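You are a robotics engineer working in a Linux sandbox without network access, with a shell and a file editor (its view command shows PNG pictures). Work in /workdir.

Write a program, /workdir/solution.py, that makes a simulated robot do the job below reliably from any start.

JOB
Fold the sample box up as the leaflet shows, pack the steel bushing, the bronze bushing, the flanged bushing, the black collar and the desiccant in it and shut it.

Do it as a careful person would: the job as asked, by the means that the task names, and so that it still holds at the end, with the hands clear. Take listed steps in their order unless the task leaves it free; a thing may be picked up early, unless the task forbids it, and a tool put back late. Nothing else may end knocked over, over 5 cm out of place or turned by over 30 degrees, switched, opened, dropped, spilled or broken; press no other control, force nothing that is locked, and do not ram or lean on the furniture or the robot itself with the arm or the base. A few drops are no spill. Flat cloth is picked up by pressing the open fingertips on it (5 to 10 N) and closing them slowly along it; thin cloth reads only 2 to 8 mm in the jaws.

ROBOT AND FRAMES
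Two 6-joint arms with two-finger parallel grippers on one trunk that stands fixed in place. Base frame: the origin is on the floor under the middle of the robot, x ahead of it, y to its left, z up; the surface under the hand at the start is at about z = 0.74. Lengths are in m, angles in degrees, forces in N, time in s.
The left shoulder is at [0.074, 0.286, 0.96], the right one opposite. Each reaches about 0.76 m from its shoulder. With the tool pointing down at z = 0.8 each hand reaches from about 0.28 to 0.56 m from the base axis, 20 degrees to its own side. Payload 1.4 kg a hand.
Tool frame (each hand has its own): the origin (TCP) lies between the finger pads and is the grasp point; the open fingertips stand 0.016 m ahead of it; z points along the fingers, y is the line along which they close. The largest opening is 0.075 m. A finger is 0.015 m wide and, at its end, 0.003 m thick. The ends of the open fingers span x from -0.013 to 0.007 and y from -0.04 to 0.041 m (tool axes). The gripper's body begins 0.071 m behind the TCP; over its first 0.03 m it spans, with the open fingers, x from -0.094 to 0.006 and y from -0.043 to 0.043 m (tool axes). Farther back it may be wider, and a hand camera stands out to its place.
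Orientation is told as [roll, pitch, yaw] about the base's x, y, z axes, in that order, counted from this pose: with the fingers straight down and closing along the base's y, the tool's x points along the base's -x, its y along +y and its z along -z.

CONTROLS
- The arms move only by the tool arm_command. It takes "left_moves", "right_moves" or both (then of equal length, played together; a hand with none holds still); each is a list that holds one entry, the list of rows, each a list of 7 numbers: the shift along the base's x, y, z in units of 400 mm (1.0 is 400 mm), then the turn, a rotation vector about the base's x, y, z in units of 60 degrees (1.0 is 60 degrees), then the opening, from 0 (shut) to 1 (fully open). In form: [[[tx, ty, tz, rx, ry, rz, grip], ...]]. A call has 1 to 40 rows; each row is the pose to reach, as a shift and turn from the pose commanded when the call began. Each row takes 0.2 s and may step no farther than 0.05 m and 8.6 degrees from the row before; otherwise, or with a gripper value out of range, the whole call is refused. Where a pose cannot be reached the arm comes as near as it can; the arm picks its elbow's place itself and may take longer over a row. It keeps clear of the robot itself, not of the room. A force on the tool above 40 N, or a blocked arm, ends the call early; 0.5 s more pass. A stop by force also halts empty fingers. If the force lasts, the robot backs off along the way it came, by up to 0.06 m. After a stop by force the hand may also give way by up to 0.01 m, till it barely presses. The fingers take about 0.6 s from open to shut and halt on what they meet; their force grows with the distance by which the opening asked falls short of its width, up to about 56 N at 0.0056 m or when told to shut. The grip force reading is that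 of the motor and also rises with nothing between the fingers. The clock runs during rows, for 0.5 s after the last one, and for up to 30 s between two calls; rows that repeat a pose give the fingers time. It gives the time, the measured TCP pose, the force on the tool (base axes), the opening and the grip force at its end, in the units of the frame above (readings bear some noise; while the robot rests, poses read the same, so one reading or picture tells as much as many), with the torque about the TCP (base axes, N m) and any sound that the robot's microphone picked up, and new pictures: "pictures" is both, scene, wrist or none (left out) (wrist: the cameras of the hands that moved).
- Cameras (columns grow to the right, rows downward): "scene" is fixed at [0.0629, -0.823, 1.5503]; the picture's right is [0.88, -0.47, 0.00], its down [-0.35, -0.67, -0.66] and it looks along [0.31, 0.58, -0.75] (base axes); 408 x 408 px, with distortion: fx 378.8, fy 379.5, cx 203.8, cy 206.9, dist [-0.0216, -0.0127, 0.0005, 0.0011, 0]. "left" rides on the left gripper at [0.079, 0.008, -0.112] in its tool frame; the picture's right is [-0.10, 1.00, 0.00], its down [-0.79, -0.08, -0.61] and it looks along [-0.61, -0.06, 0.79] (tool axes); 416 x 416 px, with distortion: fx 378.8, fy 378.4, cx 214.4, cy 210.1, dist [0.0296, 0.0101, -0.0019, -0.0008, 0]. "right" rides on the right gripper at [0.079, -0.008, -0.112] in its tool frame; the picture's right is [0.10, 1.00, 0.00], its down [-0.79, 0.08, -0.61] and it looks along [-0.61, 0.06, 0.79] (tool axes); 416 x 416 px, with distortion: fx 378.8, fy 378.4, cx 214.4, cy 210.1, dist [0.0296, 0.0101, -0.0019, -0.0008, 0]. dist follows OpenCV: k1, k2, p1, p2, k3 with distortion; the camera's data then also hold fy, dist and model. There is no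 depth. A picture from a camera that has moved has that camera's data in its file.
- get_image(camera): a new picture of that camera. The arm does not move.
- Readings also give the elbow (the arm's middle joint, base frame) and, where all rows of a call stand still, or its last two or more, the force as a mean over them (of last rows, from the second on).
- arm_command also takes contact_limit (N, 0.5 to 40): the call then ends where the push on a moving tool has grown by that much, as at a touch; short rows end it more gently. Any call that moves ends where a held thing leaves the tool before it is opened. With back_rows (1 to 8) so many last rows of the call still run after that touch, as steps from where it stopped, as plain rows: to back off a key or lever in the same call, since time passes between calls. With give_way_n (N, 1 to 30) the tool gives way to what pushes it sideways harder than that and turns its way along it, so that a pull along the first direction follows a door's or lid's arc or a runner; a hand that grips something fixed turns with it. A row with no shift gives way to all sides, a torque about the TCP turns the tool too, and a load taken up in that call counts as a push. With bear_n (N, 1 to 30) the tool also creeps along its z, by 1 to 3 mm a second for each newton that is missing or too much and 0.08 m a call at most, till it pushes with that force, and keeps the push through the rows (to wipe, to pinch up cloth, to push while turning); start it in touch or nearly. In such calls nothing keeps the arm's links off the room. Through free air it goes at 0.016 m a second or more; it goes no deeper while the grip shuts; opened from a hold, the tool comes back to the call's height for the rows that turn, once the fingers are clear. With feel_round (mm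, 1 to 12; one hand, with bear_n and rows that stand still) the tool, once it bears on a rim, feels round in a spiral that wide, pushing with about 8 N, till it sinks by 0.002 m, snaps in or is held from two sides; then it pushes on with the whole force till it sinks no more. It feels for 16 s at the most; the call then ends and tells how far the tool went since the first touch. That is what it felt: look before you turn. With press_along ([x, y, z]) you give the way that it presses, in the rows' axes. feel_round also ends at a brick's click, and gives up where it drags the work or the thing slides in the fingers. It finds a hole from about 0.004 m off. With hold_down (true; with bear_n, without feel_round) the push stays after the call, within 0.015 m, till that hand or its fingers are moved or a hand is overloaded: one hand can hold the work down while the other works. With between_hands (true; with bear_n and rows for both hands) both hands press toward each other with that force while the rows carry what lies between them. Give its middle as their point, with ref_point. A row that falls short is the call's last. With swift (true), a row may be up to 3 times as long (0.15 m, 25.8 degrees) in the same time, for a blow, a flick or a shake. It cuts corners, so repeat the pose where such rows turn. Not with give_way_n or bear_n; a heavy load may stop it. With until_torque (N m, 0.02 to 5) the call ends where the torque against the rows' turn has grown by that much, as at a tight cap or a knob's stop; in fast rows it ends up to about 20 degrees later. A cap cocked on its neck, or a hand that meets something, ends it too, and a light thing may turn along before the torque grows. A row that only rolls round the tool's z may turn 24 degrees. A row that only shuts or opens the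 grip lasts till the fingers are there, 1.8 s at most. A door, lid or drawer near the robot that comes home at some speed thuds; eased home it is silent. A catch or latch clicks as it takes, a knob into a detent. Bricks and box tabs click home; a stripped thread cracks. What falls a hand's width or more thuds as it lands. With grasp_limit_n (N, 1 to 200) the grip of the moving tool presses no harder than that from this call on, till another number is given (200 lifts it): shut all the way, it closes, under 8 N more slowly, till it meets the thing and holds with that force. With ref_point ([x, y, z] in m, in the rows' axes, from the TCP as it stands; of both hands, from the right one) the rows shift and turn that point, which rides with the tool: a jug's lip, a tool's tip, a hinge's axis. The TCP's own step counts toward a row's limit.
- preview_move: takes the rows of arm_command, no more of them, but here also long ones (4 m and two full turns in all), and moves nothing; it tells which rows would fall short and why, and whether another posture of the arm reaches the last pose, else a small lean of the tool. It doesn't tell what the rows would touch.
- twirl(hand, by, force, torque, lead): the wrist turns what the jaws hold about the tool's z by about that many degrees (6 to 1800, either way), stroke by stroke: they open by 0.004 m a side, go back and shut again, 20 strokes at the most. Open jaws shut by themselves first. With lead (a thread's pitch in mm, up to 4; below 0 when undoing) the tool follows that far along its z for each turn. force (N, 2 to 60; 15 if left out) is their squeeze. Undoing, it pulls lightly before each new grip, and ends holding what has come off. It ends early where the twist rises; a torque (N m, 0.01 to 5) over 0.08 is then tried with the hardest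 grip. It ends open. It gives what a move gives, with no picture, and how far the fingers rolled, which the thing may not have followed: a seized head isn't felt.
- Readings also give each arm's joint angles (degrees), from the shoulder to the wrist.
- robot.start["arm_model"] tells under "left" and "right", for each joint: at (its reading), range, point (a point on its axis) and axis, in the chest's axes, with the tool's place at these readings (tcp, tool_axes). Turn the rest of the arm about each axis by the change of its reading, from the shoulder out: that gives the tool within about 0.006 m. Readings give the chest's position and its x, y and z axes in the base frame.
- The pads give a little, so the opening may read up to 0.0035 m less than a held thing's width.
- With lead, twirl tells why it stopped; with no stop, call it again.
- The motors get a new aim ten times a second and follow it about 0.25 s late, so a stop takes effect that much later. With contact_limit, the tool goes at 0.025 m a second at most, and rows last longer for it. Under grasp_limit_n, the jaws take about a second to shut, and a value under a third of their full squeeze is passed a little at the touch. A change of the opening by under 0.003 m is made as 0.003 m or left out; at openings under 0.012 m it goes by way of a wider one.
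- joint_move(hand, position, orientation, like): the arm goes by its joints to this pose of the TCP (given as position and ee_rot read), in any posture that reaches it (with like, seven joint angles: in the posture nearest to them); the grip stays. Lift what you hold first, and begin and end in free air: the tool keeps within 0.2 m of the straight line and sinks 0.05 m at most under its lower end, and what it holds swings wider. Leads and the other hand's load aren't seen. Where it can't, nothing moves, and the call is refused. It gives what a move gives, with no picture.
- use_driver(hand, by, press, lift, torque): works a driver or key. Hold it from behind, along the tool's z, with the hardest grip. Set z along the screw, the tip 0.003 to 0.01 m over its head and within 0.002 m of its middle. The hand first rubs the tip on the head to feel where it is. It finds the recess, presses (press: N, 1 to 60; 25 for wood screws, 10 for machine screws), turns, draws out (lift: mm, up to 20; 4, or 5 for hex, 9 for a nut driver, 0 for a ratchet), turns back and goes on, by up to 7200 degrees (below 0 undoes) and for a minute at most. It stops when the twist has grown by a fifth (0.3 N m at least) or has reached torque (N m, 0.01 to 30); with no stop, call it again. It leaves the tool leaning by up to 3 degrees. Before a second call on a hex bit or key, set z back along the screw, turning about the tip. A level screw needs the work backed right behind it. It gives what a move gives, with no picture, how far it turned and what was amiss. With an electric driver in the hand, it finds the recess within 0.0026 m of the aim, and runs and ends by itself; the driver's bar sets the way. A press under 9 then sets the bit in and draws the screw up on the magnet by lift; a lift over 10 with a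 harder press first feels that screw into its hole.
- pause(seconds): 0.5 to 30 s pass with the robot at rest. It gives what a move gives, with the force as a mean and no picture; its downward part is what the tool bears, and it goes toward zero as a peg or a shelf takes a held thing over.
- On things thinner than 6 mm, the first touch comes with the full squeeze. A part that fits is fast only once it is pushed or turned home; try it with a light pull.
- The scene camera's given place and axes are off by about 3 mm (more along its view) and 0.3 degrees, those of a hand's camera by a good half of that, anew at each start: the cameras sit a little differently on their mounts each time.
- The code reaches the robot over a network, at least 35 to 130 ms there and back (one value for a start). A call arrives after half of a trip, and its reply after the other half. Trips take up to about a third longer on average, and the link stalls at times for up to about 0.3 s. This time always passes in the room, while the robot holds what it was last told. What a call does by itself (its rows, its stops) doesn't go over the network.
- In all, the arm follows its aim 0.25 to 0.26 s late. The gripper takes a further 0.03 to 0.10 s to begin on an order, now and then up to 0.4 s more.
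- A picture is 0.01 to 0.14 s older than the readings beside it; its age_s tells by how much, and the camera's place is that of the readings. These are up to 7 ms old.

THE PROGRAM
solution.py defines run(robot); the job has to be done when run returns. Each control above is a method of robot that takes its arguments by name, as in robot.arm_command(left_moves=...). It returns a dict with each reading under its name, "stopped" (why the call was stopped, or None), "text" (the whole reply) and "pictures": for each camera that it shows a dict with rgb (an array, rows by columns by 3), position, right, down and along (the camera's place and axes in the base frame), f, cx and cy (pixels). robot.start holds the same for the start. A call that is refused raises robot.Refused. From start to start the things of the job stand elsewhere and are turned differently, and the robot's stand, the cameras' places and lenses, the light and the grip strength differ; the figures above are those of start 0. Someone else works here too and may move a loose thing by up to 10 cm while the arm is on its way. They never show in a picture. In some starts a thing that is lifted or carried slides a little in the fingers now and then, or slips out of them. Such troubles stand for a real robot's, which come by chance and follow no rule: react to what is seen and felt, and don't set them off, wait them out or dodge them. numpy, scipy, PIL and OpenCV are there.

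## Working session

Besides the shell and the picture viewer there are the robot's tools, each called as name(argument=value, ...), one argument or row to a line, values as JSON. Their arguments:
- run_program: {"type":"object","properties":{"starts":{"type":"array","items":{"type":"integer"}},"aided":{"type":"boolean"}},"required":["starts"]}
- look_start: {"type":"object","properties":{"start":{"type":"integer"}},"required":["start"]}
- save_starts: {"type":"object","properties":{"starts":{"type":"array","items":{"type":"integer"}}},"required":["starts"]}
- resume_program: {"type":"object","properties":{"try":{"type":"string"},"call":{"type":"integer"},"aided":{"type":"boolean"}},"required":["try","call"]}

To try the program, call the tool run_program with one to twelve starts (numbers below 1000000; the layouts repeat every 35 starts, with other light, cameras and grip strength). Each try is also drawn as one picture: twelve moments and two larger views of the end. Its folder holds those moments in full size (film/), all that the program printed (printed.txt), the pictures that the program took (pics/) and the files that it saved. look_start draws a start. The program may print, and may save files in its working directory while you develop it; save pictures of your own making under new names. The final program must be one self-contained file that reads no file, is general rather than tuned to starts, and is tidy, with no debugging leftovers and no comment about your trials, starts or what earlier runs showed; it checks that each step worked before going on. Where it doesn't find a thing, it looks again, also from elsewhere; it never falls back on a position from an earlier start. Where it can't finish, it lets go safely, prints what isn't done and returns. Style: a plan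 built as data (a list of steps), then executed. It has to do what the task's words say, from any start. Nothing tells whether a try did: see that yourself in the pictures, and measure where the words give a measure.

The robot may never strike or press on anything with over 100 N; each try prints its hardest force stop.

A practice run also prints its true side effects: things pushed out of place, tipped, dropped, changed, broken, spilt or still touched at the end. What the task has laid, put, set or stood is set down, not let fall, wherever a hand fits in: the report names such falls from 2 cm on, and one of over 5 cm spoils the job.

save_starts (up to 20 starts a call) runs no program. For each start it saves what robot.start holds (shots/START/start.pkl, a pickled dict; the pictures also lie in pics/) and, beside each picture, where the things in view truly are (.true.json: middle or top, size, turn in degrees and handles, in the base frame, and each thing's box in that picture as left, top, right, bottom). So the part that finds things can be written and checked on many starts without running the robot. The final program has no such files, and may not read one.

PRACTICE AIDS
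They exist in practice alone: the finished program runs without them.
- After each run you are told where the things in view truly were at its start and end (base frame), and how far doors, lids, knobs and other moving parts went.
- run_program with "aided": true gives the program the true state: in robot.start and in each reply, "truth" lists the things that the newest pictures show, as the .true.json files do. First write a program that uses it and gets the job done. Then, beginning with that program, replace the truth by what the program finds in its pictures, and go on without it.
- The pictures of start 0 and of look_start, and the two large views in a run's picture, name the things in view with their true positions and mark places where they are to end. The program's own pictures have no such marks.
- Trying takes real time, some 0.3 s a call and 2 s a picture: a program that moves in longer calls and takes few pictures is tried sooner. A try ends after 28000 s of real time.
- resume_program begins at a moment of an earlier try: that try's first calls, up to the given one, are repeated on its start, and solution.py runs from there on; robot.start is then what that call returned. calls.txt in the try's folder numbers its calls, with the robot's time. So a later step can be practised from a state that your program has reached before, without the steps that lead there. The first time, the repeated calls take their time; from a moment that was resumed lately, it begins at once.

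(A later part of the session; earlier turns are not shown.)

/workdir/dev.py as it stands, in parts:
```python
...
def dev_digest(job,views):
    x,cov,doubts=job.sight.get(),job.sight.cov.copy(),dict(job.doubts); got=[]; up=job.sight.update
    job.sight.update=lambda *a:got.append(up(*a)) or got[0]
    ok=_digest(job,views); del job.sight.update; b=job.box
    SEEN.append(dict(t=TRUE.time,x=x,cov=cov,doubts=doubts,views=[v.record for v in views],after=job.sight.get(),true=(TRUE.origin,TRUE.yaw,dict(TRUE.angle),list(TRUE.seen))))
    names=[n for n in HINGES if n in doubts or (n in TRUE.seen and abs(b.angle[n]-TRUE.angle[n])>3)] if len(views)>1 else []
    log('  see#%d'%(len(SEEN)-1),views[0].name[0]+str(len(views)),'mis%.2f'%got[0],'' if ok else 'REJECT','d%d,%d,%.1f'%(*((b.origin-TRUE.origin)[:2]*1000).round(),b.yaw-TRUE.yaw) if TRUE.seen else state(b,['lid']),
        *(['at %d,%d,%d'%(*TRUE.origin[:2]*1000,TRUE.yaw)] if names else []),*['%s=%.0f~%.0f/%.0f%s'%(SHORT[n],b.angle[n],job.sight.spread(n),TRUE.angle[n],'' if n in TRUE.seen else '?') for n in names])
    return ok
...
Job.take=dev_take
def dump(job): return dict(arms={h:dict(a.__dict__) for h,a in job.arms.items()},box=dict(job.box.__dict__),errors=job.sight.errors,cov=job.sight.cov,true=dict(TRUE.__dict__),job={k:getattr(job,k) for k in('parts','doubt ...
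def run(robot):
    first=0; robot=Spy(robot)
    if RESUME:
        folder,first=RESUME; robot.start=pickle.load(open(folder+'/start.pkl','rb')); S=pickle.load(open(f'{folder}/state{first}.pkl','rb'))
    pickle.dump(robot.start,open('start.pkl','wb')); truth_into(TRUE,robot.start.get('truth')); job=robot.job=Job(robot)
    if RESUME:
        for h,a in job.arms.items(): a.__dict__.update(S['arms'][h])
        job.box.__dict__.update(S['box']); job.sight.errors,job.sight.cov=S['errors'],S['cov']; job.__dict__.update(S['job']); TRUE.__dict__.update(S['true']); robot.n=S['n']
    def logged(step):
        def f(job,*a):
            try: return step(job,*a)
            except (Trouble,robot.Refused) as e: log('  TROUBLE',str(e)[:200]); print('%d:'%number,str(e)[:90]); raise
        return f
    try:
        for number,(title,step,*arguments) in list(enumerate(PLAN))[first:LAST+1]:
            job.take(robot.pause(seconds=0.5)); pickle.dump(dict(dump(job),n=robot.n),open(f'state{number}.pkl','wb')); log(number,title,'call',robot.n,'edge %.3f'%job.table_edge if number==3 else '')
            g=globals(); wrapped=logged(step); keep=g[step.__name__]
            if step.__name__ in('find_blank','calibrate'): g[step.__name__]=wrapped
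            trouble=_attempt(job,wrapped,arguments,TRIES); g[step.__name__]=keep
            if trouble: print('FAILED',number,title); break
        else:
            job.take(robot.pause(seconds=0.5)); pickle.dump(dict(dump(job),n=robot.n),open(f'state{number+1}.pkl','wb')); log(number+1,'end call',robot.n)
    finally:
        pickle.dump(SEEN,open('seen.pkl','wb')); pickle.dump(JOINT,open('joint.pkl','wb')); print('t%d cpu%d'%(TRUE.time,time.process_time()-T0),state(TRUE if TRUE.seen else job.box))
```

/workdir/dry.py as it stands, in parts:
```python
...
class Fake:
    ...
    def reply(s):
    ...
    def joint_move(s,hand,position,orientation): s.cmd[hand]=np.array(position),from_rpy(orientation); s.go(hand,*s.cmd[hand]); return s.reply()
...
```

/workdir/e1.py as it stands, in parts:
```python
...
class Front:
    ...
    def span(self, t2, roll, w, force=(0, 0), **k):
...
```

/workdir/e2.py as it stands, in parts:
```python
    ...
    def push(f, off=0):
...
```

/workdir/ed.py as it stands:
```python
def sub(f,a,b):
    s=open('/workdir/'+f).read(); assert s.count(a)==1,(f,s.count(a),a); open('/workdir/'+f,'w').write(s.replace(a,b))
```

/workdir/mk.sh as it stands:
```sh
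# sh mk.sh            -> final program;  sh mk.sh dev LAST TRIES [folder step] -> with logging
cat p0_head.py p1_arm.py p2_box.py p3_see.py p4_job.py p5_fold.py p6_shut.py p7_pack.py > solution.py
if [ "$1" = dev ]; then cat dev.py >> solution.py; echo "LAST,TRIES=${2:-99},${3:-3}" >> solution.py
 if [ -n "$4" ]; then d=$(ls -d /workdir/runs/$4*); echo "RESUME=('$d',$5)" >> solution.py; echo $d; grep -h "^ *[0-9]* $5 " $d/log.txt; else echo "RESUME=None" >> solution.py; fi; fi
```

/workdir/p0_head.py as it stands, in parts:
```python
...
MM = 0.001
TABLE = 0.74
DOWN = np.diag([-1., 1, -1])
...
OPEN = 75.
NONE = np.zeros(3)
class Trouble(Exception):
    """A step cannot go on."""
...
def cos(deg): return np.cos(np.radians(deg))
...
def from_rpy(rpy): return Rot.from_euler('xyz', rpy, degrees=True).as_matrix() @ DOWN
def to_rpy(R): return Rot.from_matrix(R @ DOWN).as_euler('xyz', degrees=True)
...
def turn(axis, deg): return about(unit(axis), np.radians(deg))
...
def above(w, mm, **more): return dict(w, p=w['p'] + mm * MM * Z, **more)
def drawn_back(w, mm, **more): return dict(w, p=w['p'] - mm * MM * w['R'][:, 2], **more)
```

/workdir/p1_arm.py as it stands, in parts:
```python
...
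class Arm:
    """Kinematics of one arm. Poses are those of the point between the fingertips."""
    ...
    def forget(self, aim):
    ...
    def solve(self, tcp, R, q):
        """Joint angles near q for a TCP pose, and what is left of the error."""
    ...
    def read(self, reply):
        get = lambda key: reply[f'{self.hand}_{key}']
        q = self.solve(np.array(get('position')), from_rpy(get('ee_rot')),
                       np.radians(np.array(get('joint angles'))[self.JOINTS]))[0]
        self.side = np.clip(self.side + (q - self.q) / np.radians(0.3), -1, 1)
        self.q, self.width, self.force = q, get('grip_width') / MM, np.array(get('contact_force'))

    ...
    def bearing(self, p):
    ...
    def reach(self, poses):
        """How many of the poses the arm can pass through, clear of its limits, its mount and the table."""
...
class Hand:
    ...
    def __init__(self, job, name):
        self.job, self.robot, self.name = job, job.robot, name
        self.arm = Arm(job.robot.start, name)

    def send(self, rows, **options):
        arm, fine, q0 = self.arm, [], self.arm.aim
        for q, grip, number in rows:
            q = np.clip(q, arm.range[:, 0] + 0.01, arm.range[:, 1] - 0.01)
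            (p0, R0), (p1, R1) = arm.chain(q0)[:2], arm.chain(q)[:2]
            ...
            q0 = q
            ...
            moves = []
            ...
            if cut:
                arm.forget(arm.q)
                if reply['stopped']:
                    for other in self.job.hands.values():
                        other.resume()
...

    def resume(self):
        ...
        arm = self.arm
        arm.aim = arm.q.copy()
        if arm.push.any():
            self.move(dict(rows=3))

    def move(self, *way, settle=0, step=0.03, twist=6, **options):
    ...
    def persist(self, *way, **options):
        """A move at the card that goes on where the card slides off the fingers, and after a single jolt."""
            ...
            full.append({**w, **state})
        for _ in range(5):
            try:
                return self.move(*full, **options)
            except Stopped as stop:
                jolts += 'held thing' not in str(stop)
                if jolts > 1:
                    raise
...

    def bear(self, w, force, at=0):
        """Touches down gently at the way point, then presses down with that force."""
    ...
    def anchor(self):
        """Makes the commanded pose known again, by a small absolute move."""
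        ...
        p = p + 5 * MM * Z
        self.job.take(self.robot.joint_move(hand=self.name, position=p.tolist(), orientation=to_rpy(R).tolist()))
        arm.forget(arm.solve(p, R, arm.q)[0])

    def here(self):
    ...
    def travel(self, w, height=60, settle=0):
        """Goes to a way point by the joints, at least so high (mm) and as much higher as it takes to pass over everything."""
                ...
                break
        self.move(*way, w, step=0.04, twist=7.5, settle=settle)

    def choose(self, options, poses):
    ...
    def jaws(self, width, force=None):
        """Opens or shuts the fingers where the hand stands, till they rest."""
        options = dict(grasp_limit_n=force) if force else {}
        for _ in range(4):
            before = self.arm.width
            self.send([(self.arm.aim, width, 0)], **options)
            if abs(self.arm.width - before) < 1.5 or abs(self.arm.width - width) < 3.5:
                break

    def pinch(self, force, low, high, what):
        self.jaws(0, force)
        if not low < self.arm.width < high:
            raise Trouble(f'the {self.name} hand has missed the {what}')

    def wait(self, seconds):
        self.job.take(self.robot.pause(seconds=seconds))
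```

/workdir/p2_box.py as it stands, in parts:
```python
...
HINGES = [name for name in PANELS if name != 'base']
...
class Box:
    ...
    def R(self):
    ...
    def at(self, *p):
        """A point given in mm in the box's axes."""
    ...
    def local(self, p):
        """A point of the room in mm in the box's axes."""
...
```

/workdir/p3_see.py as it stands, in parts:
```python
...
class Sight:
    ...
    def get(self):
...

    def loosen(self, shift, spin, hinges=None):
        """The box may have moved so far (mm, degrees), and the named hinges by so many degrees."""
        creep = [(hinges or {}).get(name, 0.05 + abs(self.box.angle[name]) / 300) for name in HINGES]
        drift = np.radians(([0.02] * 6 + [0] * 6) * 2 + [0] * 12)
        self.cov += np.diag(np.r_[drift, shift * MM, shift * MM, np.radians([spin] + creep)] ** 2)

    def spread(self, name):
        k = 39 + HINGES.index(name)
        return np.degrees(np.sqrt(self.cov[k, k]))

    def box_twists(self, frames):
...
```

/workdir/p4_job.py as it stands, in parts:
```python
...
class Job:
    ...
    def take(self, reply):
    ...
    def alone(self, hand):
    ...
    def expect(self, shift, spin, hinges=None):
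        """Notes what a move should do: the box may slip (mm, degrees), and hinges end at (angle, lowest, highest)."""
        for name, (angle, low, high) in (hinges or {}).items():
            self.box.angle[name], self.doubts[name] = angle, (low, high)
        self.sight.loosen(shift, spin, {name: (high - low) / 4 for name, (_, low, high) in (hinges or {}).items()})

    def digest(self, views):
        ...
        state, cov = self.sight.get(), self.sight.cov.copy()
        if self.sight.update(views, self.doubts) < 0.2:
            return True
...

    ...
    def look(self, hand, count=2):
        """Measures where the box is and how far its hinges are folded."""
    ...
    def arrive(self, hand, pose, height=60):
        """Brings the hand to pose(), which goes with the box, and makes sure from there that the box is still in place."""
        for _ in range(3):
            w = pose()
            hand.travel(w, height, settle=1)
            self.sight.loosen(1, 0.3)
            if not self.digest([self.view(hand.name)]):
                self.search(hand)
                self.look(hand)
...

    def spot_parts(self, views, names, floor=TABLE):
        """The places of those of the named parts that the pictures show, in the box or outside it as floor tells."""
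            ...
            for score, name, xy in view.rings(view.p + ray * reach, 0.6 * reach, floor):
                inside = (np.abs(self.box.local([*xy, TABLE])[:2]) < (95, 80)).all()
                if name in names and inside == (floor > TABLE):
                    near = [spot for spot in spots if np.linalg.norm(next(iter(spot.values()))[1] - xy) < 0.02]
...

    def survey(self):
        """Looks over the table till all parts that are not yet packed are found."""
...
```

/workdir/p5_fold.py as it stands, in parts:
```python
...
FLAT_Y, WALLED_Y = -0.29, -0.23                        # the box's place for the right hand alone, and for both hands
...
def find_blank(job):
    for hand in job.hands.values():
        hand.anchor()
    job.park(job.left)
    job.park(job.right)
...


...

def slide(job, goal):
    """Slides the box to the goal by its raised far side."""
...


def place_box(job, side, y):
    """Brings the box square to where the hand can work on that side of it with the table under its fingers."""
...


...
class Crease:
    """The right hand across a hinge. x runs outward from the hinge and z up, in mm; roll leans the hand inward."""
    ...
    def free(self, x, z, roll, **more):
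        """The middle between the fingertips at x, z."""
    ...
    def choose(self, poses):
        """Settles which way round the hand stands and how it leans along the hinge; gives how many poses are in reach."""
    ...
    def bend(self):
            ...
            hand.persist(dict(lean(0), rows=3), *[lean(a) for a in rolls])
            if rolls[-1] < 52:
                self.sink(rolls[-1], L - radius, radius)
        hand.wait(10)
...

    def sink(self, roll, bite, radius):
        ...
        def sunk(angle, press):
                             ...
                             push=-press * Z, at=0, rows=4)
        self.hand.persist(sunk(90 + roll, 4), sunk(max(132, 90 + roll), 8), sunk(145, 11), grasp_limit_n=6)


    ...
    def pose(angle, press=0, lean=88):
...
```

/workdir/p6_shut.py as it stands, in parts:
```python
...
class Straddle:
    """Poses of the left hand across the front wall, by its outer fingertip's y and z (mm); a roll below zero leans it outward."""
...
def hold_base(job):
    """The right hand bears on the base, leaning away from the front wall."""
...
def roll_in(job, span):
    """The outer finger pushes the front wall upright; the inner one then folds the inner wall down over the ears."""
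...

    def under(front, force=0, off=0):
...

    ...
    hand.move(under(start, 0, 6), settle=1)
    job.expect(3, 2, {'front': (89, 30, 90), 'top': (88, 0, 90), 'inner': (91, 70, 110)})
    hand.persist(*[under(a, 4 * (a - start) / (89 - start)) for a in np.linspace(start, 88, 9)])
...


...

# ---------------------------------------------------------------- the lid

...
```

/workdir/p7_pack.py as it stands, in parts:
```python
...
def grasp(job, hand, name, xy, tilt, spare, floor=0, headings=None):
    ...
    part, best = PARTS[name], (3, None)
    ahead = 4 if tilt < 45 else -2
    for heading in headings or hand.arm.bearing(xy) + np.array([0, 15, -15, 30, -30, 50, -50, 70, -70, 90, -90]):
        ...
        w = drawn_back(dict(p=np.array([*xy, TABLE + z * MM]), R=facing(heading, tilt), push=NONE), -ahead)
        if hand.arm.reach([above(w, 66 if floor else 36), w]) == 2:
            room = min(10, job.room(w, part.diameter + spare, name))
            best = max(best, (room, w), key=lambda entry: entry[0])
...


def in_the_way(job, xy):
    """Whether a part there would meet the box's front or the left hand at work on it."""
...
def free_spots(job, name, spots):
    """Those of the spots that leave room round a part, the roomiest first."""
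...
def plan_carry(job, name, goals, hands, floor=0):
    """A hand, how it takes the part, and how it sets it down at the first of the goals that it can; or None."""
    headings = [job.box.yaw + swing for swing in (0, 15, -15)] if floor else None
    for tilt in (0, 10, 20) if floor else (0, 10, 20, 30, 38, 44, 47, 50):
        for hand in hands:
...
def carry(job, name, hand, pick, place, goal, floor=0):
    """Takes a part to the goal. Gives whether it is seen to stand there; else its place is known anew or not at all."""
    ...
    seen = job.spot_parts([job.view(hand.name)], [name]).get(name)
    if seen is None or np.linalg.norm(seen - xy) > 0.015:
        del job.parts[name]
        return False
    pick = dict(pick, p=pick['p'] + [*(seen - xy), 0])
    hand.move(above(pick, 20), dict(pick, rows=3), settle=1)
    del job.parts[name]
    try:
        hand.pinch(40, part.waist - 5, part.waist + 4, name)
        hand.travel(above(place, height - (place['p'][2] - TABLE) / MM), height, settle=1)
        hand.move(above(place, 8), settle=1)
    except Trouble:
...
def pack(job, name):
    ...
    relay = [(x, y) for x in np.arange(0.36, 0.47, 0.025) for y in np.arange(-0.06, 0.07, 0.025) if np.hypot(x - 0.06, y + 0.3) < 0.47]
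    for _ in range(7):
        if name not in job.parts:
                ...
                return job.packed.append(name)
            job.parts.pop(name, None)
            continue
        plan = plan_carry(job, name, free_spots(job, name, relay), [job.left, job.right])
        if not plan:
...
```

```bash
cd /workdir && cat > e.py <<'E'
from ed import sub
# anchoring after stops
sub('p1_arm.py',"""        self.arm = Arm(job.robot.start, name)
""","""        self.arm, self.adrift = Arm(job.robot.start, name), True
""")
sub('p1_arm.py',"""        q = self.solve(np.array(get('position')), from_rpy(get('ee_rot')),
                       np.radians(np.array(get('joint angles'))[self.JOINTS]))[0]
""","""        self.readings = np.array(get('joint angles'))
        q = self.solve(np.array(get('position')), from_rpy(get('ee_rot')), np.radians(self.readings[self.JOINTS]))[0]
""")
sub('p1_arm.py',"""                arm.forget(arm.q)
                if reply['stopped']:""","""                arm.forget(arm.q)
                self.adrift = True
                if reply['stopped']:""")
sub('p1_arm.py',"""        arm.aim = arm.q.copy()
        if arm.push.any():""","""        arm.aim, self.adrift = arm.q.copy(), True
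        if arm.push.any():""")
sub('p1_arm.py',"""        self.job.take(self.robot.joint_move(hand=self.name, position=p.tolist(), orientation=to_rpy(R).tolist()))
        arm.forget(arm.solve(p, R, arm.q)[0])
""","""        with contextlib.suppress(self.robot.Refused):
            self.job.take(self.robot.joint_move(hand=self.name, position=p.tolist(), orientation=to_rpy(R).tolist(),
                                                like=arm.readings.tolist()))
            arm.forget(arm.solve(p, R, arm.q)[0])
            self.adrift = False
""")
sub('p1_arm.py',"""        self.move(*way, w, step=0.04, twist=7.5, settle=settle)
""","""        if self.adrift:
            self.move(way[0])
            self.anchor()
        self.move(*way, w, step=0.04, twist=7.5, settle=settle)
""")
sub('p5_fold.py',"""    for hand in job.hands.values():
        hand.anchor()
""","")
sub('dev.py',"S['arms'][h])","S['arms'][h]); job.hands[h].adrift=S.get('adrift',{}).get(h,True)")
sub('dev.py',"def dump(job): return dict(","def dump(job): return dict(adrift={h:a.adrift for h,a in job.hands.items()},")
# pin
sub('p3_see.py',"""    def spread(self, name):
        k = 39 + HINGES.index(name)
        return np.degrees(np.sqrt(self.cov[k, k]))
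""","""    def settle(self, name, angle, spread):
        \"\"\"A hinge's angle is known from elsewhere, to within so many degrees.\"\"\"
        k, self.box.angle[name] = 39 + HINGES.index(name), angle
        self.cov[k] = self.cov[:, k] = 0
        self.cov[k, k] = np.radians(spread) ** 2
""")
sub('dev.py',"job.sight.spread(n)","np.degrees(np.sqrt(job.sight.cov.diagonal()[39+HINGES.index(n)]))")
sub('p4_job.py',"""        for name, (angle, low, high) in (hinges or {}).items():
            self.box.angle[name], self.doubts[name] = angle, (low, high)
        self.sight.loosen(shift, spin, {name: (high - low) / 4 for name, (_, low, high) in (hinges or {}).items()})
""","""        self.sight.loosen(shift, spin)
        for name, (angle, low, high) in (hinges or {}).items():
            self.doubts[name] = low, high
            self.sight.settle(name, angle, (high - low) / 4)
""")
sub('p3_see.py',"""    def loosen(self, shift, spin, hinges=None):
        \"\"\"The box may have moved so far (mm, degrees), and the named hinges by so many degrees.\"\"\"
        creep = [(hinges or {}).get(name, 0.05 + abs(self.box.angle[name]) / 300) for name in HINGES]
""","""    def loosen(self, shift, spin):
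        \"\"\"The box may have moved so far (mm, degrees), and its folds may have crept.\"\"\"
        creep = [0.05 + abs(self.box.angle[name]) / 300 for name in HINGES]
""")
sub('p4_job.py',"self.doubts) < 0.2:","self.doubts) < 0.11:")
# slide / straighten
a=open('p5_fold.py').read(); i=a.index('def slide('); j=a.index('def place_box')
a=a[:i]+'''def slide(job, goal, name='far side'):
    """Pinches a raised side, which stands it upright, and slides the box by it to the goal, if there is one."""
    hand, box, wall = job.right, job.box, Crease(job, name)
    grasp = lambda z: wall.free(26 * cos(wall.start), z, 0, grip=36)
    moved = lambda w: dict(p=w['p'], R=w['R']) if goal is None else dict(p=goal + box.local(w['p']) * MM, R=box.R.T @ w['R'])
    wall.choose(lambda: [grasp(70), grasp(26), moved(grasp(27)), moved(grasp(70))])
    job.arrive(hand, lambda: grasp(64))
    hand.move(grasp(26))
    hand.pinch(25, 1, 7, name)
    if goal is not None:
        hand.move(moved(grasp(27)), step=0.015, twist=3, settle=1)
    hand.jaws(30)
    hand.move(moved(grasp(80)))
    if goal is not None:
        box.origin, box.yaw = goal, 0.
    front = box.angle['front']
    job.expect(4, 2, {name: (max(83, wall.start), 80, 90), **({'front': (front, front - 20, front + 4)} if 5 < front < 70 else {})})


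'''+a[j:]
open('p5_fold.py','w').write(a)
sub('p5_fold.py',"""            if rolls[-1] < 52:
                self.sink""","""            if self.name != 'inner' or rolls[-1] < 45:
                self.sink""")
sub('p5_fold.py',"""        self.hand.persist(sunk(90 + roll, 4), sunk(max(132, 90 + roll), 8), sunk(145, 11), grasp_limit_n=6)
""","""        self.hand.persist(sunk(90 + roll, 4), sunk(max(132, 90 + roll), 8), sunk(146, 11), grasp_limit_n=6)
""")
# ears
a=open('p5_fold.py').read(); i=a.index("    for _ in range(3):\n        if box.angle[name] > 72")
a=a[:i]+'''    for _ in range(4):
        if box.angle[name] > 77:
            return
        place_box(job, side, FLAT_Y)
        start, lean = box.angle[name], box.angle[f'{side} side']
        job.arrive(hand, lambda: above(pose(start, 0, lean), 35, grip=40))
        hand.move(pose(start, 0, lean), settle=1)
        hand.pinch(56, 1, 7, name)
        low, yaw = (hand.arm.pose()[0] - hand.here()['p'])[2] / MM, box.yaw
        way = [above(pose(angle, 6), min(low, 2)) for angle in np.arange(start, 143, 5)]
        way = way[:max(1, hand.arm.reach(way))]
        job.expect(5, 2.5, {name: (82, 0, 88), f'{side} side': (83, 78, 88)})
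        hand.move(dict(way[0], rows=4), *way)
        hand.wait(10)
        hand.move(*way[:-12:-1])
        hand.persist(dict(push=NONE, moment=NONE, rows=3), dict(grip=24, rows=4), above(hand.here(), 55))
        job.look(hand)
        if abs(box.yaw - yaw) > 5:
            job.sight.settle(name, min(box.angle[name], max(start, 83 - 0.8 * abs(box.yaw - yaw))), 4)
    raise Trouble(f'the {name} does not stay in')
'''
open('p5_fold.py','w').write(a)
# lock
a=open('p6_shut.py').read(); i=a.index("    job.expect(3, 2, {'front': (89, 30, 90)"); j=a.index('# ---------------------------------------------------------------- the lid')
a=a[:i]+'''    job.expect(5, 2, {'front': (52, 35, 60), 'top': (20, 0, 45), 'inner': (78, 68, 88)})
    hand.persist(*[under(a, 4.5 * (a - start) / (89 - start)) for a in np.linspace(start, 88, 9)])
    for outer, roll, width, force, squeeze in (
            ((84.5, 37), -55, 42, (-4, 0), 15), ((84.5, 36), -25, 38, (-2, -1.2), 15), ((84, 36), 0, 36, (-0.5, -2.5), 15),
            ((83.5, 26), 0, 32, (0, -6), 15), ((83, 24), 0, 0, (0, -6), 15), ((83, 24), 0, 0, (0, -6), 40)):
        hand.persist(span(outer, roll, max(width, 9), force, rows=8, grip=width), dict(rows=5), grasp_limit_n=squeeze)
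    if not 6 < hand.arm.width < 14:
        raise Trouble('the inner wall does not fold down')
    hand.persist(dict(push=NONE, rows=2), dict(grip=16, rows=3), span((86, 8), 0, 16, (0, -2), rows=6), dict(push=NONE, rows=2))
    hand.pinch(20, 6, 14, 'front wall')


def on_wall_top(box, x, z):
    return dict(p=box.at(x, 75, z), R=box.R @ turn(X, 10) @ turn(Z, 90) @ DOWN, grip=0)


def seat_tabs(job):
    """The right hand presses on the wall's top while the left jaws work the tabs into their slots."""
    left, right, box = job.left, job.right, job.box
    right.persist(dict(push=NONE, rows=2))
    right.travel(on_wall_top(box, 76, 70), height=85, settle=1)
    right.move(on_wall_top(box, 76, 55), settle=1)
    job.heard = ''
    right.bear(on_wall_top(box, 76, 51), 18)
    for press, squeeze in ((18, 10), (22, 6), (25, 20), (28, 8), (28, 30), (28, 12)):
        right.persist(dict(push=-press * Z, rows=3))
        for width in (13, 0):
            if 'click' not in job.heard:
                left.persist(dict(grip=width, rows=9), grasp_limit_n=squeeze)
    left.persist(dict(grip=15, rows=3))
    right.wait(5)
    right.persist(dict(push=NONE, rows=3), on_wall_top(box, 76, 80), dict(p=box.at(40, -80, 110)))
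    locked = 'click' in job.heard
    left.persist(dict(grip=30, rows=4), *([] if locked else [Straddle(job, -55)((108, 36), -30, OPEN, rows=8)]))
    left.persist(drawn_back(left.here(), 70))
    return locked


def lock_front(job):
    job.alone(job.right)
    place_box(job, 'far', WALLED_Y)
    for side in ('far', 'near'):
        slide(job, None, f'{side} side')
    job.look(job.right)
    hold_base(job)
    roll_in(job, Straddle(job, -55))
    if seat_tabs(job):
        job.expect(4, 2, {'front': (89, 87, 91), 'top': (87, 80, 90), 'inner': (92, 90, 100)})
        job.expect(0, 0, {f'{side} {name}': (89, 86, 91) for side in ('near', 'far') for name in ('side', 'front ear')})
    job.look(job.alone(job.right), 3)
    if job.box.angle['front'] < 80:
        raise Trouble('the inner wall does not lock')


'''+a[j:]
open('p6_shut.py','w').write(a)
# carry
sub('p7_pack.py',"""        if hand.arm.reach([above(w, 66 if floor else 36), w]) == 2:
""","""        beyond = dict(w, p=w['p'] + (0 if floor else 8 * MM) * turn(Z, hand.arm.bearing(xy)) @ X)
        if hand.arm.reach([above(beyond, 66 if floor else 36), w]) == 2:
""")
sub('p7_pack.py',"""    if seen is None or np.linalg.norm(seen - xy) > 0.015:
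        del job.parts[name]
        return False
    pick = dict(pick, p=pick['p'] + [*(seen - xy), 0])
    hand.move(above(pick, 20), dict(pick, rows=3), settle=1)
    del job.parts[name]
""","""    del job.parts[name]
    if seen is None:
        return False
    if np.linalg.norm(seen - xy) > 0.008:
        job.parts[name] = seen
        return False
    pick = dict(pick, p=pick['p'] + [*(seen - xy), 0], rough=True)
    hand.move(above(pick, 20), dict(pick, rows=3), settle=1)
""")
sub('p7_pack.py',"""        for _ in range(3):
            if name in job.parts and in_the_way(job, job.parts[name]):
                plan = plan_carry(job, name, free_spots(job, name, spots), [job.left])
                if plan and not carry(job, name, *plan):
                    job.survey()
""","""        for _ in range(5):
            if name in job.parts and in_the_way(job, job.parts[name]):
                plan = plan_carry(job, name, free_spots(job, name, spots), [job.left])
                if plan and not carry(job, name, *plan) and name not in job.parts:
                    job.survey()
""")
sub('p7_pack.py',"""            job.parts.pop(name, None)
            continue
""","""            if name in job.parts and job.in_box(job.parts[name]):
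                del job.parts[name]
            continue
""")
sub('p7_pack.py',"    for _ in range(7):","    for _ in range(10):")
sub('p4_job.py',"""                inside = (np.abs(self.box.local([*xy, TABLE])[:2]) < (95, 80)).all()
                if name in names and inside == (floor > TABLE):""","""                if name in names and self.in_box(xy) == (floor > TABLE):""")
sub('p4_job.py',"""    def spot_parts(""","""    def in_box(self, xy):
        return (np.abs(self.box.local([*xy, TABLE])[:2]) < (95, 80)).all()

    def spot_parts(""")
E
python3 e.py && sh mk.sh && python3 dry.py 0 8 21 2>&1 | tail -8; cat dry.py | head -60
```

```text
    for h,a in s.a.items():
    ^^^^^^^^^^^^^^
  File "p4_job", line 48, in park
    j=Hand.jaws
        ^^^^^^^
  File "p1_arm", line 230, in travel
  File "p1_arm", line 208, in anchor
TypeError: Fake.joint_move() got an unexpected keyword argument 'like'
import sys,pickle,time
for f in 'p0_head p1_arm p2_box p3_see p4_job p5_fold p6_shut p7_pack'.split(): exec(compile(open(f+'.py').read(),f,'exec'))
from truthutil import *
class Fake:
    class Refused(Exception): pass
    def __init__(s,n):
        s.start=pickle.load(open(f'shots/{n}/start.pkl','rb')); s.a={h:Arm(s.start,h) for h in PARK}; s.cmd={h:a.chain(a.q)[:2] for h,a in s.a.items()}; s.w={h:75 for h in PARK}; s.t=0; s.n=0; s.pics=0
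    def reply(s):
        r=dict(stopped=None,heard='click'); s.n+=1
        for h,a in s.a.items():
            p,R=a.chain(a.q)[:2]; q=np.zeros(7); q[Arm.JOINTS]=np.degrees(a.q)
            r.update({h+'_position':p,h+'_ee_rot':to_rpy(R),h+'_joint angles':q,h+'_grip_width':max(9,s.w[h])*MM,h+'_contact_force':[0,0,0]})
        return r
    def go(s,h,p,R):
        a=s.a[h]; q=a.solve(p,R,a.q)[0]; a.q=q
    def arm_command(s,**k):
        h='left' if 'left_moves' in k else 'right'; p0,R0=s.cmd[h]
        for row in k[h+'_moves'][0]:
            s.cmd[h]=p0+np.array(row[:3])*0.4,Rot.from_rotvec(np.radians(np.array(row[3:6])*60)).as_matrix()@R0; s.go(h,*s.cmd[h]); s.w[h]=row[6]*75; s.t+=0.2
        s.t+=0.7; return s.reply()
    def joint_move(s,hand,position,orientation): s.cmd[hand]=np.array(position),from_rpy(orientation); s.go(hand,*s.cmd[hand]); return s.reply()
    def pause(s,seconds): s.t+=seconds; return s.reply()
_choose=Hand.choose
def ch(hand,options,poses):
    o,n=_choose(hand,options,poses); m=len(poses(o))
    if n<m or V: print('   reach',o,n,m)
    return o,n
Hand.choose=ch
_init=Trouble.__init__
def ini(s,*a):
    import traceback
    _init(s,*a[:1]); print('   !!',a[0],'/'.join('%s:%d'%(x.name,x.lineno) for x in traceback.extract_stack()[-7:-1]), np.degrees(job.right.arm.q).round())
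Trouble.__init__=ini
V=len(sys.argv)==2
for n in map(int,sys.argv[1:]):
    T=start_things(n); P={x['name']:np.array(x['centre'][:2]) for x in T if x['name'] in PARTS}
    for k in PARTS: P.setdefault(k,np.array([0.3,0.4]))
    def search(job,hand,swing=0):
        p,y=truth_pose(T); job.box.origin=np.array([*p,TABLE]); job.box.yaw=np.degrees(y); job.sight.loosen(5,1)
    def view(job,name): job.robot.pics+=1; return job.first_views[name]
    Job.search=search; Job.view=view; Job.digest=lambda j,v:True; Sight.find_fingertips=lambda s,v:0
    if not V: Job.look=lambda j,h,c=2:0
    def pinch(h,f,lo,hi,what): h.jaws((lo+hi)/2,f)
    Hand.pinch=pinch
    Job.spot_parts=lambda j,v,names,floor=TABLE:{k:P[k] for k in names if (np.abs(j.box.local([*P[k],TABLE])[:2])<(95,80)).all()==(floor>TABLE)}
    if '_carry' not in globals(): _carry=carry
    def carry(job,name,hand,pick,place,goal,floor=0):
        j=Hand.jaws
        def jaws(h,w,f=None):
            if f is None: P[name]=goal
            j(h,w,f)
        Hand.jaws=jaws; ok=_carry(job,name,hand,pick,place,goal,floor); Hand.jaws=j; tilt=np.degrees(np.arccos(-pick['R'][2,2]))
        if V or not ok or tilt>35 or not job.box.angle['far side']: print('   carry',name,hand.name,'%.0f'%tilt,goal.round(2),ok)
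        return ok
    r=Fake(n); job=Job(r); t=time.time()
    for k,(title,step,*a) in enumerate(PLAN):
        if V: print(k,title,'t%d n%d p%d cpu%d'%(r.t,r.n,r.pics,time.time()-t))
        try: step(job,*a)
        except Trouble as e: print(n,title,'TROUBLE',e); break
    print(n,'done t%d n%d p%d cpu%d'%(r.t,r.n,r.pics,time.time()-t))
```

```bash
cd /workdir && sed -i 's/def joint_move(s,hand,position,orientation):/def joint_move(s,hand,position,orientation,like):/' dry.py && python3 dry.py 0 8 21 33 2>&1 | grep -v "carry.*True" | tail -22; sh mk.sh dev 99 2
```

```text
0 done t1220 n489 p69 cpu12
   reach (0, 1) 16 18
   !! the flanged bushing is out of reach <module>:58/pack:121 [14. 31. 96. 40. 93. 15.]
8 pack the flanged bushing TROUBLE the flanged bushing is out of reach
8 done t1124 n462 p64 cpu12
   reach (0, 1) 17 18
21 done t1338 n559 p78 cpu16
   reach (0, 1) 17 18
33 done t1366 n570 p80 cpu13
```

```bash
cd /workdir && cat > e.py <<'E'
from ed import sub
sub('p7_pack.py',"ahead = 4 if tilt < 45 else -2","ahead, leeway = np.interp(tilt, [44, 49, 50], [4, -2, -8]), 0 if floor or tilt > 45 else 8 * MM")
sub('p7_pack.py',"(0 if floor else 8 * MM) * turn","leeway * turn")
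sub('p7_pack.py',"44, 47, 50)","44, 47, 49, 50)")
E
python3 e.py; sh mk.sh; python3 dry.py 8 3 25 2>&1 | tail -22; sh mk.sh dev 99 2
```

```text
   carry black collar left 0 [0.52 0.12] True
   reach (0, 1) 16 18
   carry flanged bushing left 49 [ 0.46 -0.06] True
8 done t1335 n557 p78 cpu15
   reach (0, 1) 16 18
   carry black collar right 44 [ 0.36 -0.06] True
3 done t1327 n555 p78 cpu15
   reach (0, 1) 17 18
   carry black collar left 47 [ 0.36 -0.06] True
25 done t1362 n572 p80 cpu15
```

run_program(
  starts=[8,18,22],
  aided=true,
)

```text
start 8: the program ran to its end; ended at 2908 s after 1155 calls; force stops 0; side effects: none; picture: runs/086_start8/film.png
truly, at the start (base frame, m): sample box middle [0.463, -0.286, 0.741], turned 158.0 degrees; steel bushing middle [0.562, -0.028, 0.75], turned -143.0 degrees; sample box inside top [0.463, -0.288, 0.743], turned 158.0 degrees; bronze bushing middle [0.392, 0.102, 0.75], turned -161.0 degrees; flanged bushing middle [0.7, 0.034, 0.75], turned -60.0 degrees; black collar middle [0.444, -0.042, 0.748], turned -108.0 degrees; desiccant middle [0.401, 0.033, 0.75], turned 35.0 degrees; sample box right side middle [0.352, -0.241, 0.741], turned to 0.0 degrees (shut 90.0, open 0.0); sample box right back ear middle [0.313, -0.338, 0.741], turned to 0.0 degrees (shut 90.0, open 0.0); sample box back wall middle [0.423, -0.384, 0.741], turned to -0.0 degrees (shut 90.0, open 0.0); sample box right front ear middle [0.393, -0.142, 0.741], turned to -0.0 degrees (shut 90.0, open 0.0); sample box right lid wing middle [0.282, -0.438, 0.741], turned to 0.0 degrees (shut 90.0, open 0.0); sample box front wall middle [0.503, -0.189, 0.741], turned to -0.0 degrees (shut 90.0, open 0.0); sample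 box wall top middle [0.513, -0.164, 0.741], turned to -0.0 degrees (shut 90.0, open 0.0); sample box lid middle [0.386, -0.476, 0.741], turned to -0.0 degrees (shut 90.0, open 0.0); sample box inner wall middle [0.523, -0.14, 0.741], turned to -0.0 degrees (shut 90.0, open 0.0)
truly, at the end (base frame, m): sample box middle [0.384, -0.223, 0.741], turned 177.0 degrees; steel bushing middle [0.384, -0.2, 0.753], turned -176.0 degrees; sample box inside top [0.384, -0.224, 0.743], turned 177.0 degrees; bronze bushing middle [0.432, -0.206, 0.753], turned 161.0 degrees; flanged bushing middle [0.7, 0.034, 0.75], turned -60.0 degrees; black collar middle [0.501, 0.176, 0.748], turned -83.0 degrees; desiccant middle [0.401, 0.033, 0.75], turned 35.0 degrees; sample box lid flap middle [0.371, -0.447, 0.885], turned to 85.0 degrees (shut 90.0, open 0.0); sample box right lid wing middle [0.279, -0.385, 0.836], turned to 79.5 degrees (shut 90.0, open 0.0); sample box lid middle [0.374, -0.399, 0.821], turned to -0.9 degrees (shut 90.0, open 0.0); sample box left lid wing middle [0.468, -0.395, 0.837], turned to 86.3 degrees (shut 90.0, open 0.0); sample box right back ear middle [0.309, -0.299, 0.765], turned to 84.9 degrees (shut 90.0, open 0.0); sample box back wall middle [0.378, -0.322, 0.757], turned to 40.4 degrees (shut 90.0, open 0.0); sample box left back ear middle [0.45, -0.307, 0.765], turned to 85.0 degrees (shut 90.0, open 0.0); sample box right side middle [0.287, -0.217, 0.765], turned to 89.1 degrees (shut 90.0, open 0.0); sample box left side middle [0.48, -0.228, 0.765], turned to 89.1 degrees (shut 90.0, open 0.0)
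truly, parts that move: sample box right side turns from 90 (shut) to 0 (open) degrees: 0 at the start, 0 to 134.2 on the way, 89.1 at the end; sample box right back ear turns from 90 (shut) to 0 (open) degrees: 0 at the start, -1 to 138.8 on the way, 84.9 at the end; sample box back wall turns from 90 (shut) to 0 (open) degrees: -0 at the start, -0.8 to 87.1 on the way, 40.4 at the end; sample box right front ear turns from 90 (shut) to 0 (open) degrees: -0 at the start, -0.3 to 139 on the way, 89.6 at the end; sample box right lid wing turns from 90 (shut) to 0 (open) degrees: 0 at the start, 0 to 134.5 on the way, 79.5 at the end; sample box front wall turns from 90 (shut) to 0 (open) degrees: -0 at the start, -0.3 to 90.6 on the way, 89.4 at the end; sample box wall top turns from 90 (shut) to 0 (open) degrees: -0 at the start, -0.1 to 92.1 on the way, 87.9 at the end; sample box lid turns from 90 (shut) to 0 (open) degrees: -0 at the start, -0.9 to 1.8 on the way, -0.9 at the end
21: the flanged bushing is out of reach
21: the flanged bushing is out of reach
FAILED 21 pack the flanged bushing
t2908 cpu110 |384 -223 -3.3 0| fr=89 top=88 in=91 bk=40 fl=85 ns=89 nfe=90 nbe=85 nw=80 fs=89 ffe=90 fbe=85 fw=86

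start 18: the program ran to its end; ended at 2441 s after 1008 calls; force stops 2, the hardest at 44 N; side effects: none; picture: runs/086_start18/film.png
truly, at the start (base frame, m): sample box middle [0.44, -0.05, 0.741], turned 172.0 degrees; steel bushing middle [0.452, 0.182, 0.75], turned -140.0 degrees; sample box inside top [0.439, -0.052, 0.743], turned 172.0 degrees; bronze bushing middle [0.378, 0.263, 0.75], turned -98.0 degrees; flanged bushing middle [0.555, 0.176, 0.75], turned 108.0 degrees; black collar middle [0.534, 0.37, 0.748], turned 83.0 degrees; desiccant middle [0.618, 0.286, 0.75], turned -32.0 degrees; sample box right side middle [0.321, -0.034, 0.741], turned to 0.0 degrees (shut 90.0, open 0.0); sample box right front ear middle [0.336, 0.073, 0.741], turned to -0.0 degrees (shut 90.0, open 0.0); sample box right back ear middle [0.306, -0.137, 0.741], turned to 0.0 degrees (shut 90.0, open 0.0); sample box inner wall middle [0.461, 0.107, 0.741], turned to 0.0 degrees (shut 90.0, open 0.0); sample box front wall middle [0.454, 0.054, 0.741], turned to -0.0 degrees (shut 90.0, open 0.0); sample box wall top middle [0.458, 0.081, 0.741], turned to -0.0 degrees (shut 90.0, open 0.0); sample box back wall middle [0.425, -0.154, 0.741], turned to -0.0 degrees (shut 90.0, open 0.0); sample box right lid wing middle [0.302, -0.241, 0.741], turned to 0.0 degrees (shut 90.0, open 0.0); sample box lid middle [0.411, -0.253, 0.741], turned to 0.0 degrees (shut 90.0, open 0.0)
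truly, at the end (base frame, m): sample box middle [0.372, -0.25, 0.741], turned 165.0 degrees; steel bushing middle [0.375, -0.233, 0.753], turned 134.0 degrees; sample box inside top [0.371, -0.252, 0.743], turned 165.0 degrees; bronze bushing middle [0.433, -0.244, 0.753], turned 166.0 degrees; flanged bushing middle [0.387, -0.294, 0.753], turned -69.0 degrees; black collar middle [0.334, -0.279, 0.751], turned -70.0 degrees; desiccant middle [0.324, -0.219, 0.753], turned -135.0 degrees; sample box lid flap middle [0.321, -0.439, 0.906], turned to 79.7 degrees (shut 90.0, open 0.0); sample box lid middle [0.329, -0.409, 0.831], turned to 20.1 degrees (shut 90.0, open 0.0); sample box right lid wing middle [0.241, -0.372, 0.843], turned to 81.5 degrees (shut 90.0, open 0.0); sample box left lid wing middle [0.422, -0.421, 0.843], turned to 85.3 degrees (shut 90.0, open 0.0); sample box back wall middle [0.345, -0.348, 0.755], turned to 34.5 degrees (shut 90.0, open 0.0); sample box right back ear middle [0.282, -0.31, 0.765], turned to 83.6 degrees (shut 90.0, open 0.0); sample box left back ear middle [0.419, -0.347, 0.765], turned to 83.7 degrees (shut 90.0, open 0.0); sample box right side middle [0.278, -0.225, 0.765], turned to 88.8 degrees (shut 90.0, open 0.0); sample box left side middle [0.465, -0.276, 0.765], turned to 88.9 degrees (shut 90.0, open 0.0)
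truly, parts that move: sample box right side turns from 90 (shut) to 0 (open) degrees: 0 at the start, 0 to 137.6 on the way, 88.8 at the end; sample box right front ear turns from 90 (shut) to 0 (open) degrees: -0 at the start, -4.4 to 138.6 on the way, 89.9 at the end; sample box right back ear turns from 90 (shut) to 0 (open) degrees: 0 at the start, -4.6 to 138.4 on the way, 83.6 at the end; sample box inner wall turns from 90 (shut) to 0 (open) degrees: 0 at the start, -0.1 to 131.7 on the way, 95.2 at the end; sample box front wall turns from 90 (shut) to 0 (open) degrees: -0 at the start, -1.8 to 90.6 on the way, 89.4 at the end; sample box wall top turns from 90 (shut) to 0 (open) degrees: -0 at the start, -0.1 to 90.2 on the way, 83.9 at the end; sample box back wall turns from 90 (shut) to 0 (open) degrees: -0 at the start, -1.1 to 90.9 on the way, 34.5 at the end; sample box right lid wing turns from 90 (shut) to 0 (open) degrees: 0 at the start, 0 to 137.1 on the way, 81.5 at the end
25: stopped in row 4 (right hand): the force on the tool passed its limit at 44 N (the reading
FAILED 25 shut the lid
t2440 cpu67 |372 -250 -15.2 0| fr=89 top=84 in=95 bk=34 lid=20 fl=80 ns=89 nfe=90 nbe=84 nw=82 fs=89 ffe=90 fbe=84 fw=85

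start 22: the program ran to its end; ended at 2429 s after 994 calls; force stops 2, the hardest at 46 N; side effects: none; picture: runs/086_start22/film.png
truly, at the start (base frame, m): sample box middle [0.459, -0.203, 0.741], turned 166.0 degrees; steel bushing middle [0.482, 0.165, 0.75], turned 91.0 degrees; sample box inside top [0.459, -0.205, 0.743], turned 166.0 degrees; bronze bushing middle [0.364, 0.097, 0.75], turned 167.0 degrees; flanged bushing middle [0.574, 0.156, 0.75], turned -53.0 degrees; black collar middle [0.452, 0.012, 0.748], turned -61.0 degrees; desiccant middle [0.584, 0.071, 0.75], turned 62.0 degrees; sample box right side middle [0.342, -0.175, 0.741], turned to 0.0 degrees (shut 90.0, open 0.0); sample box right front ear middle [0.368, -0.07, 0.741], turned to -0.0 degrees (shut 90.0, open 0.0); sample box right back ear middle [0.318, -0.276, 0.741], turned to 0.0 degrees (shut 90.0, open 0.0); sample box front wall middle [0.484, -0.101, 0.741], turned to -0.0 degrees (shut 90.0, open 0.0); sample box back wall middle [0.434, -0.305, 0.741], turned to -0.0 degrees (shut 90.0, open 0.0); sample box wall top middle [0.49, -0.075, 0.741], turned to -0.0 degrees (shut 90.0, open 0.0); sample box inner wall middle [0.497, -0.049, 0.741], turned to 0.0 degrees (shut 90.0, open 0.0); sample box right lid wing middle [0.303, -0.379, 0.741], turned to 0.0 degrees (shut 90.0, open 0.0); sample box left side middle [0.576, -0.232, 0.741], turned to 0.0 degrees (shut 90.0, open 0.0)
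truly, at the end (base frame, m): sample box middle [0.395, -0.203, 0.741], turned 179.0 degrees; steel bushing middle [0.399, -0.181, 0.753], turned 20.0 degrees; sample box inside top [0.395, -0.204, 0.743], turned 179.0 degrees; bronze bushing middle [0.449, -0.181, 0.753], turned 42.0 degrees; flanged bushing middle [0.43, -0.24, 0.753], turned -144.0 degrees; black collar middle [0.371, -0.234, 0.751], turned -101.0 degrees; desiccant middle [0.349, -0.178, 0.753], turned -6.0 degrees; sample box lid flap middle [0.393, -0.356, 0.926], turned to 85.5 degrees (shut 90.0, open 0.0); sample box right lid wing middle [0.297, -0.328, 0.856], turned to 75.6 degrees (shut 90.0, open 0.0); sample box lid middle [0.393, -0.345, 0.847], turned to 21.5 degrees (shut 90.0, open 0.0); sample box left lid wing middle [0.487, -0.331, 0.856], turned to 85.3 degrees (shut 90.0, open 0.0); sample box right back ear middle [0.324, -0.282, 0.766], turned to 85.3 degrees (shut 90.0, open 0.0); sample box back wall middle [0.394, -0.3, 0.759], turned to 46.7 degrees (shut 90.0, open 0.0); sample box left back ear middle [0.465, -0.284, 0.765], turned to 85.6 degrees (shut 90.0, open 0.0); sample box right side middle [0.298, -0.201, 0.765], turned to 88.6 degrees (shut 90.0, open 0.0); sample box left side middle [0.492, -0.204, 0.765], turned to 88.8 degrees (shut 90.0, open 0.0)
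truly, parts that move: sample box right side turns from 90 (shut) to 0 (open) degrees: 0 at the start, 0 to 135.2 on the way, 88.6 at the end; sample box right front ear turns from 90 (shut) to 0 (open) degrees: -0 at the start, -1.2 to 139.9 on the way, 89.9 at the end; sample box right back ear turns from 90 (shut) to 0 (open) degrees: 0 at the start, -1.2 to 137.8 on the way, 85.3 at the end; sample box front wall turns from 90 (shut) to 0 (open) degrees: -0 at the start, -2.1 to 90.7 on the way, 89.5 at the end; sample box back wall turns from 90 (shut) to 0 (open) degrees: -0 at the start, -1 to 90.8 on the way, 46.7 at the end; sample box wall top turns from 90 (shut) to 0 (open) degrees: -0 at the start, -0.1 to 89.8 on the way, 81.1 at the end; sample box inner wall turns from 90 (shut) to 0 (open) degrees: 0 at the start, -0.1 to 129.2 on the way, 97.9 at the end; sample box right lid wing turns from 90 (shut) to 0 (open) degrees: 0 at the start, 0 to 136.8 on the way, 75.6 at the end
18: stopped in row 5 (right hand): the arm was blocked (hand on the other arm); the commanded 
25: stopped in row 7 (left hand): the held thing left the tool; the commanded pose is now the 
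25: stopped in row 4 (right hand): the force on the tool passed its limit at 46 N (the reading
FAILED 25 shut the lid
t2429 cpu63 |395 -203 -0.9 0| fr=90 top=81 in=98 bk=47 lid=22 fl=86 ns=89 nfe=90 nbe=85 nw=76 fs=89 ffe=90 fbe=86 fw=85
```

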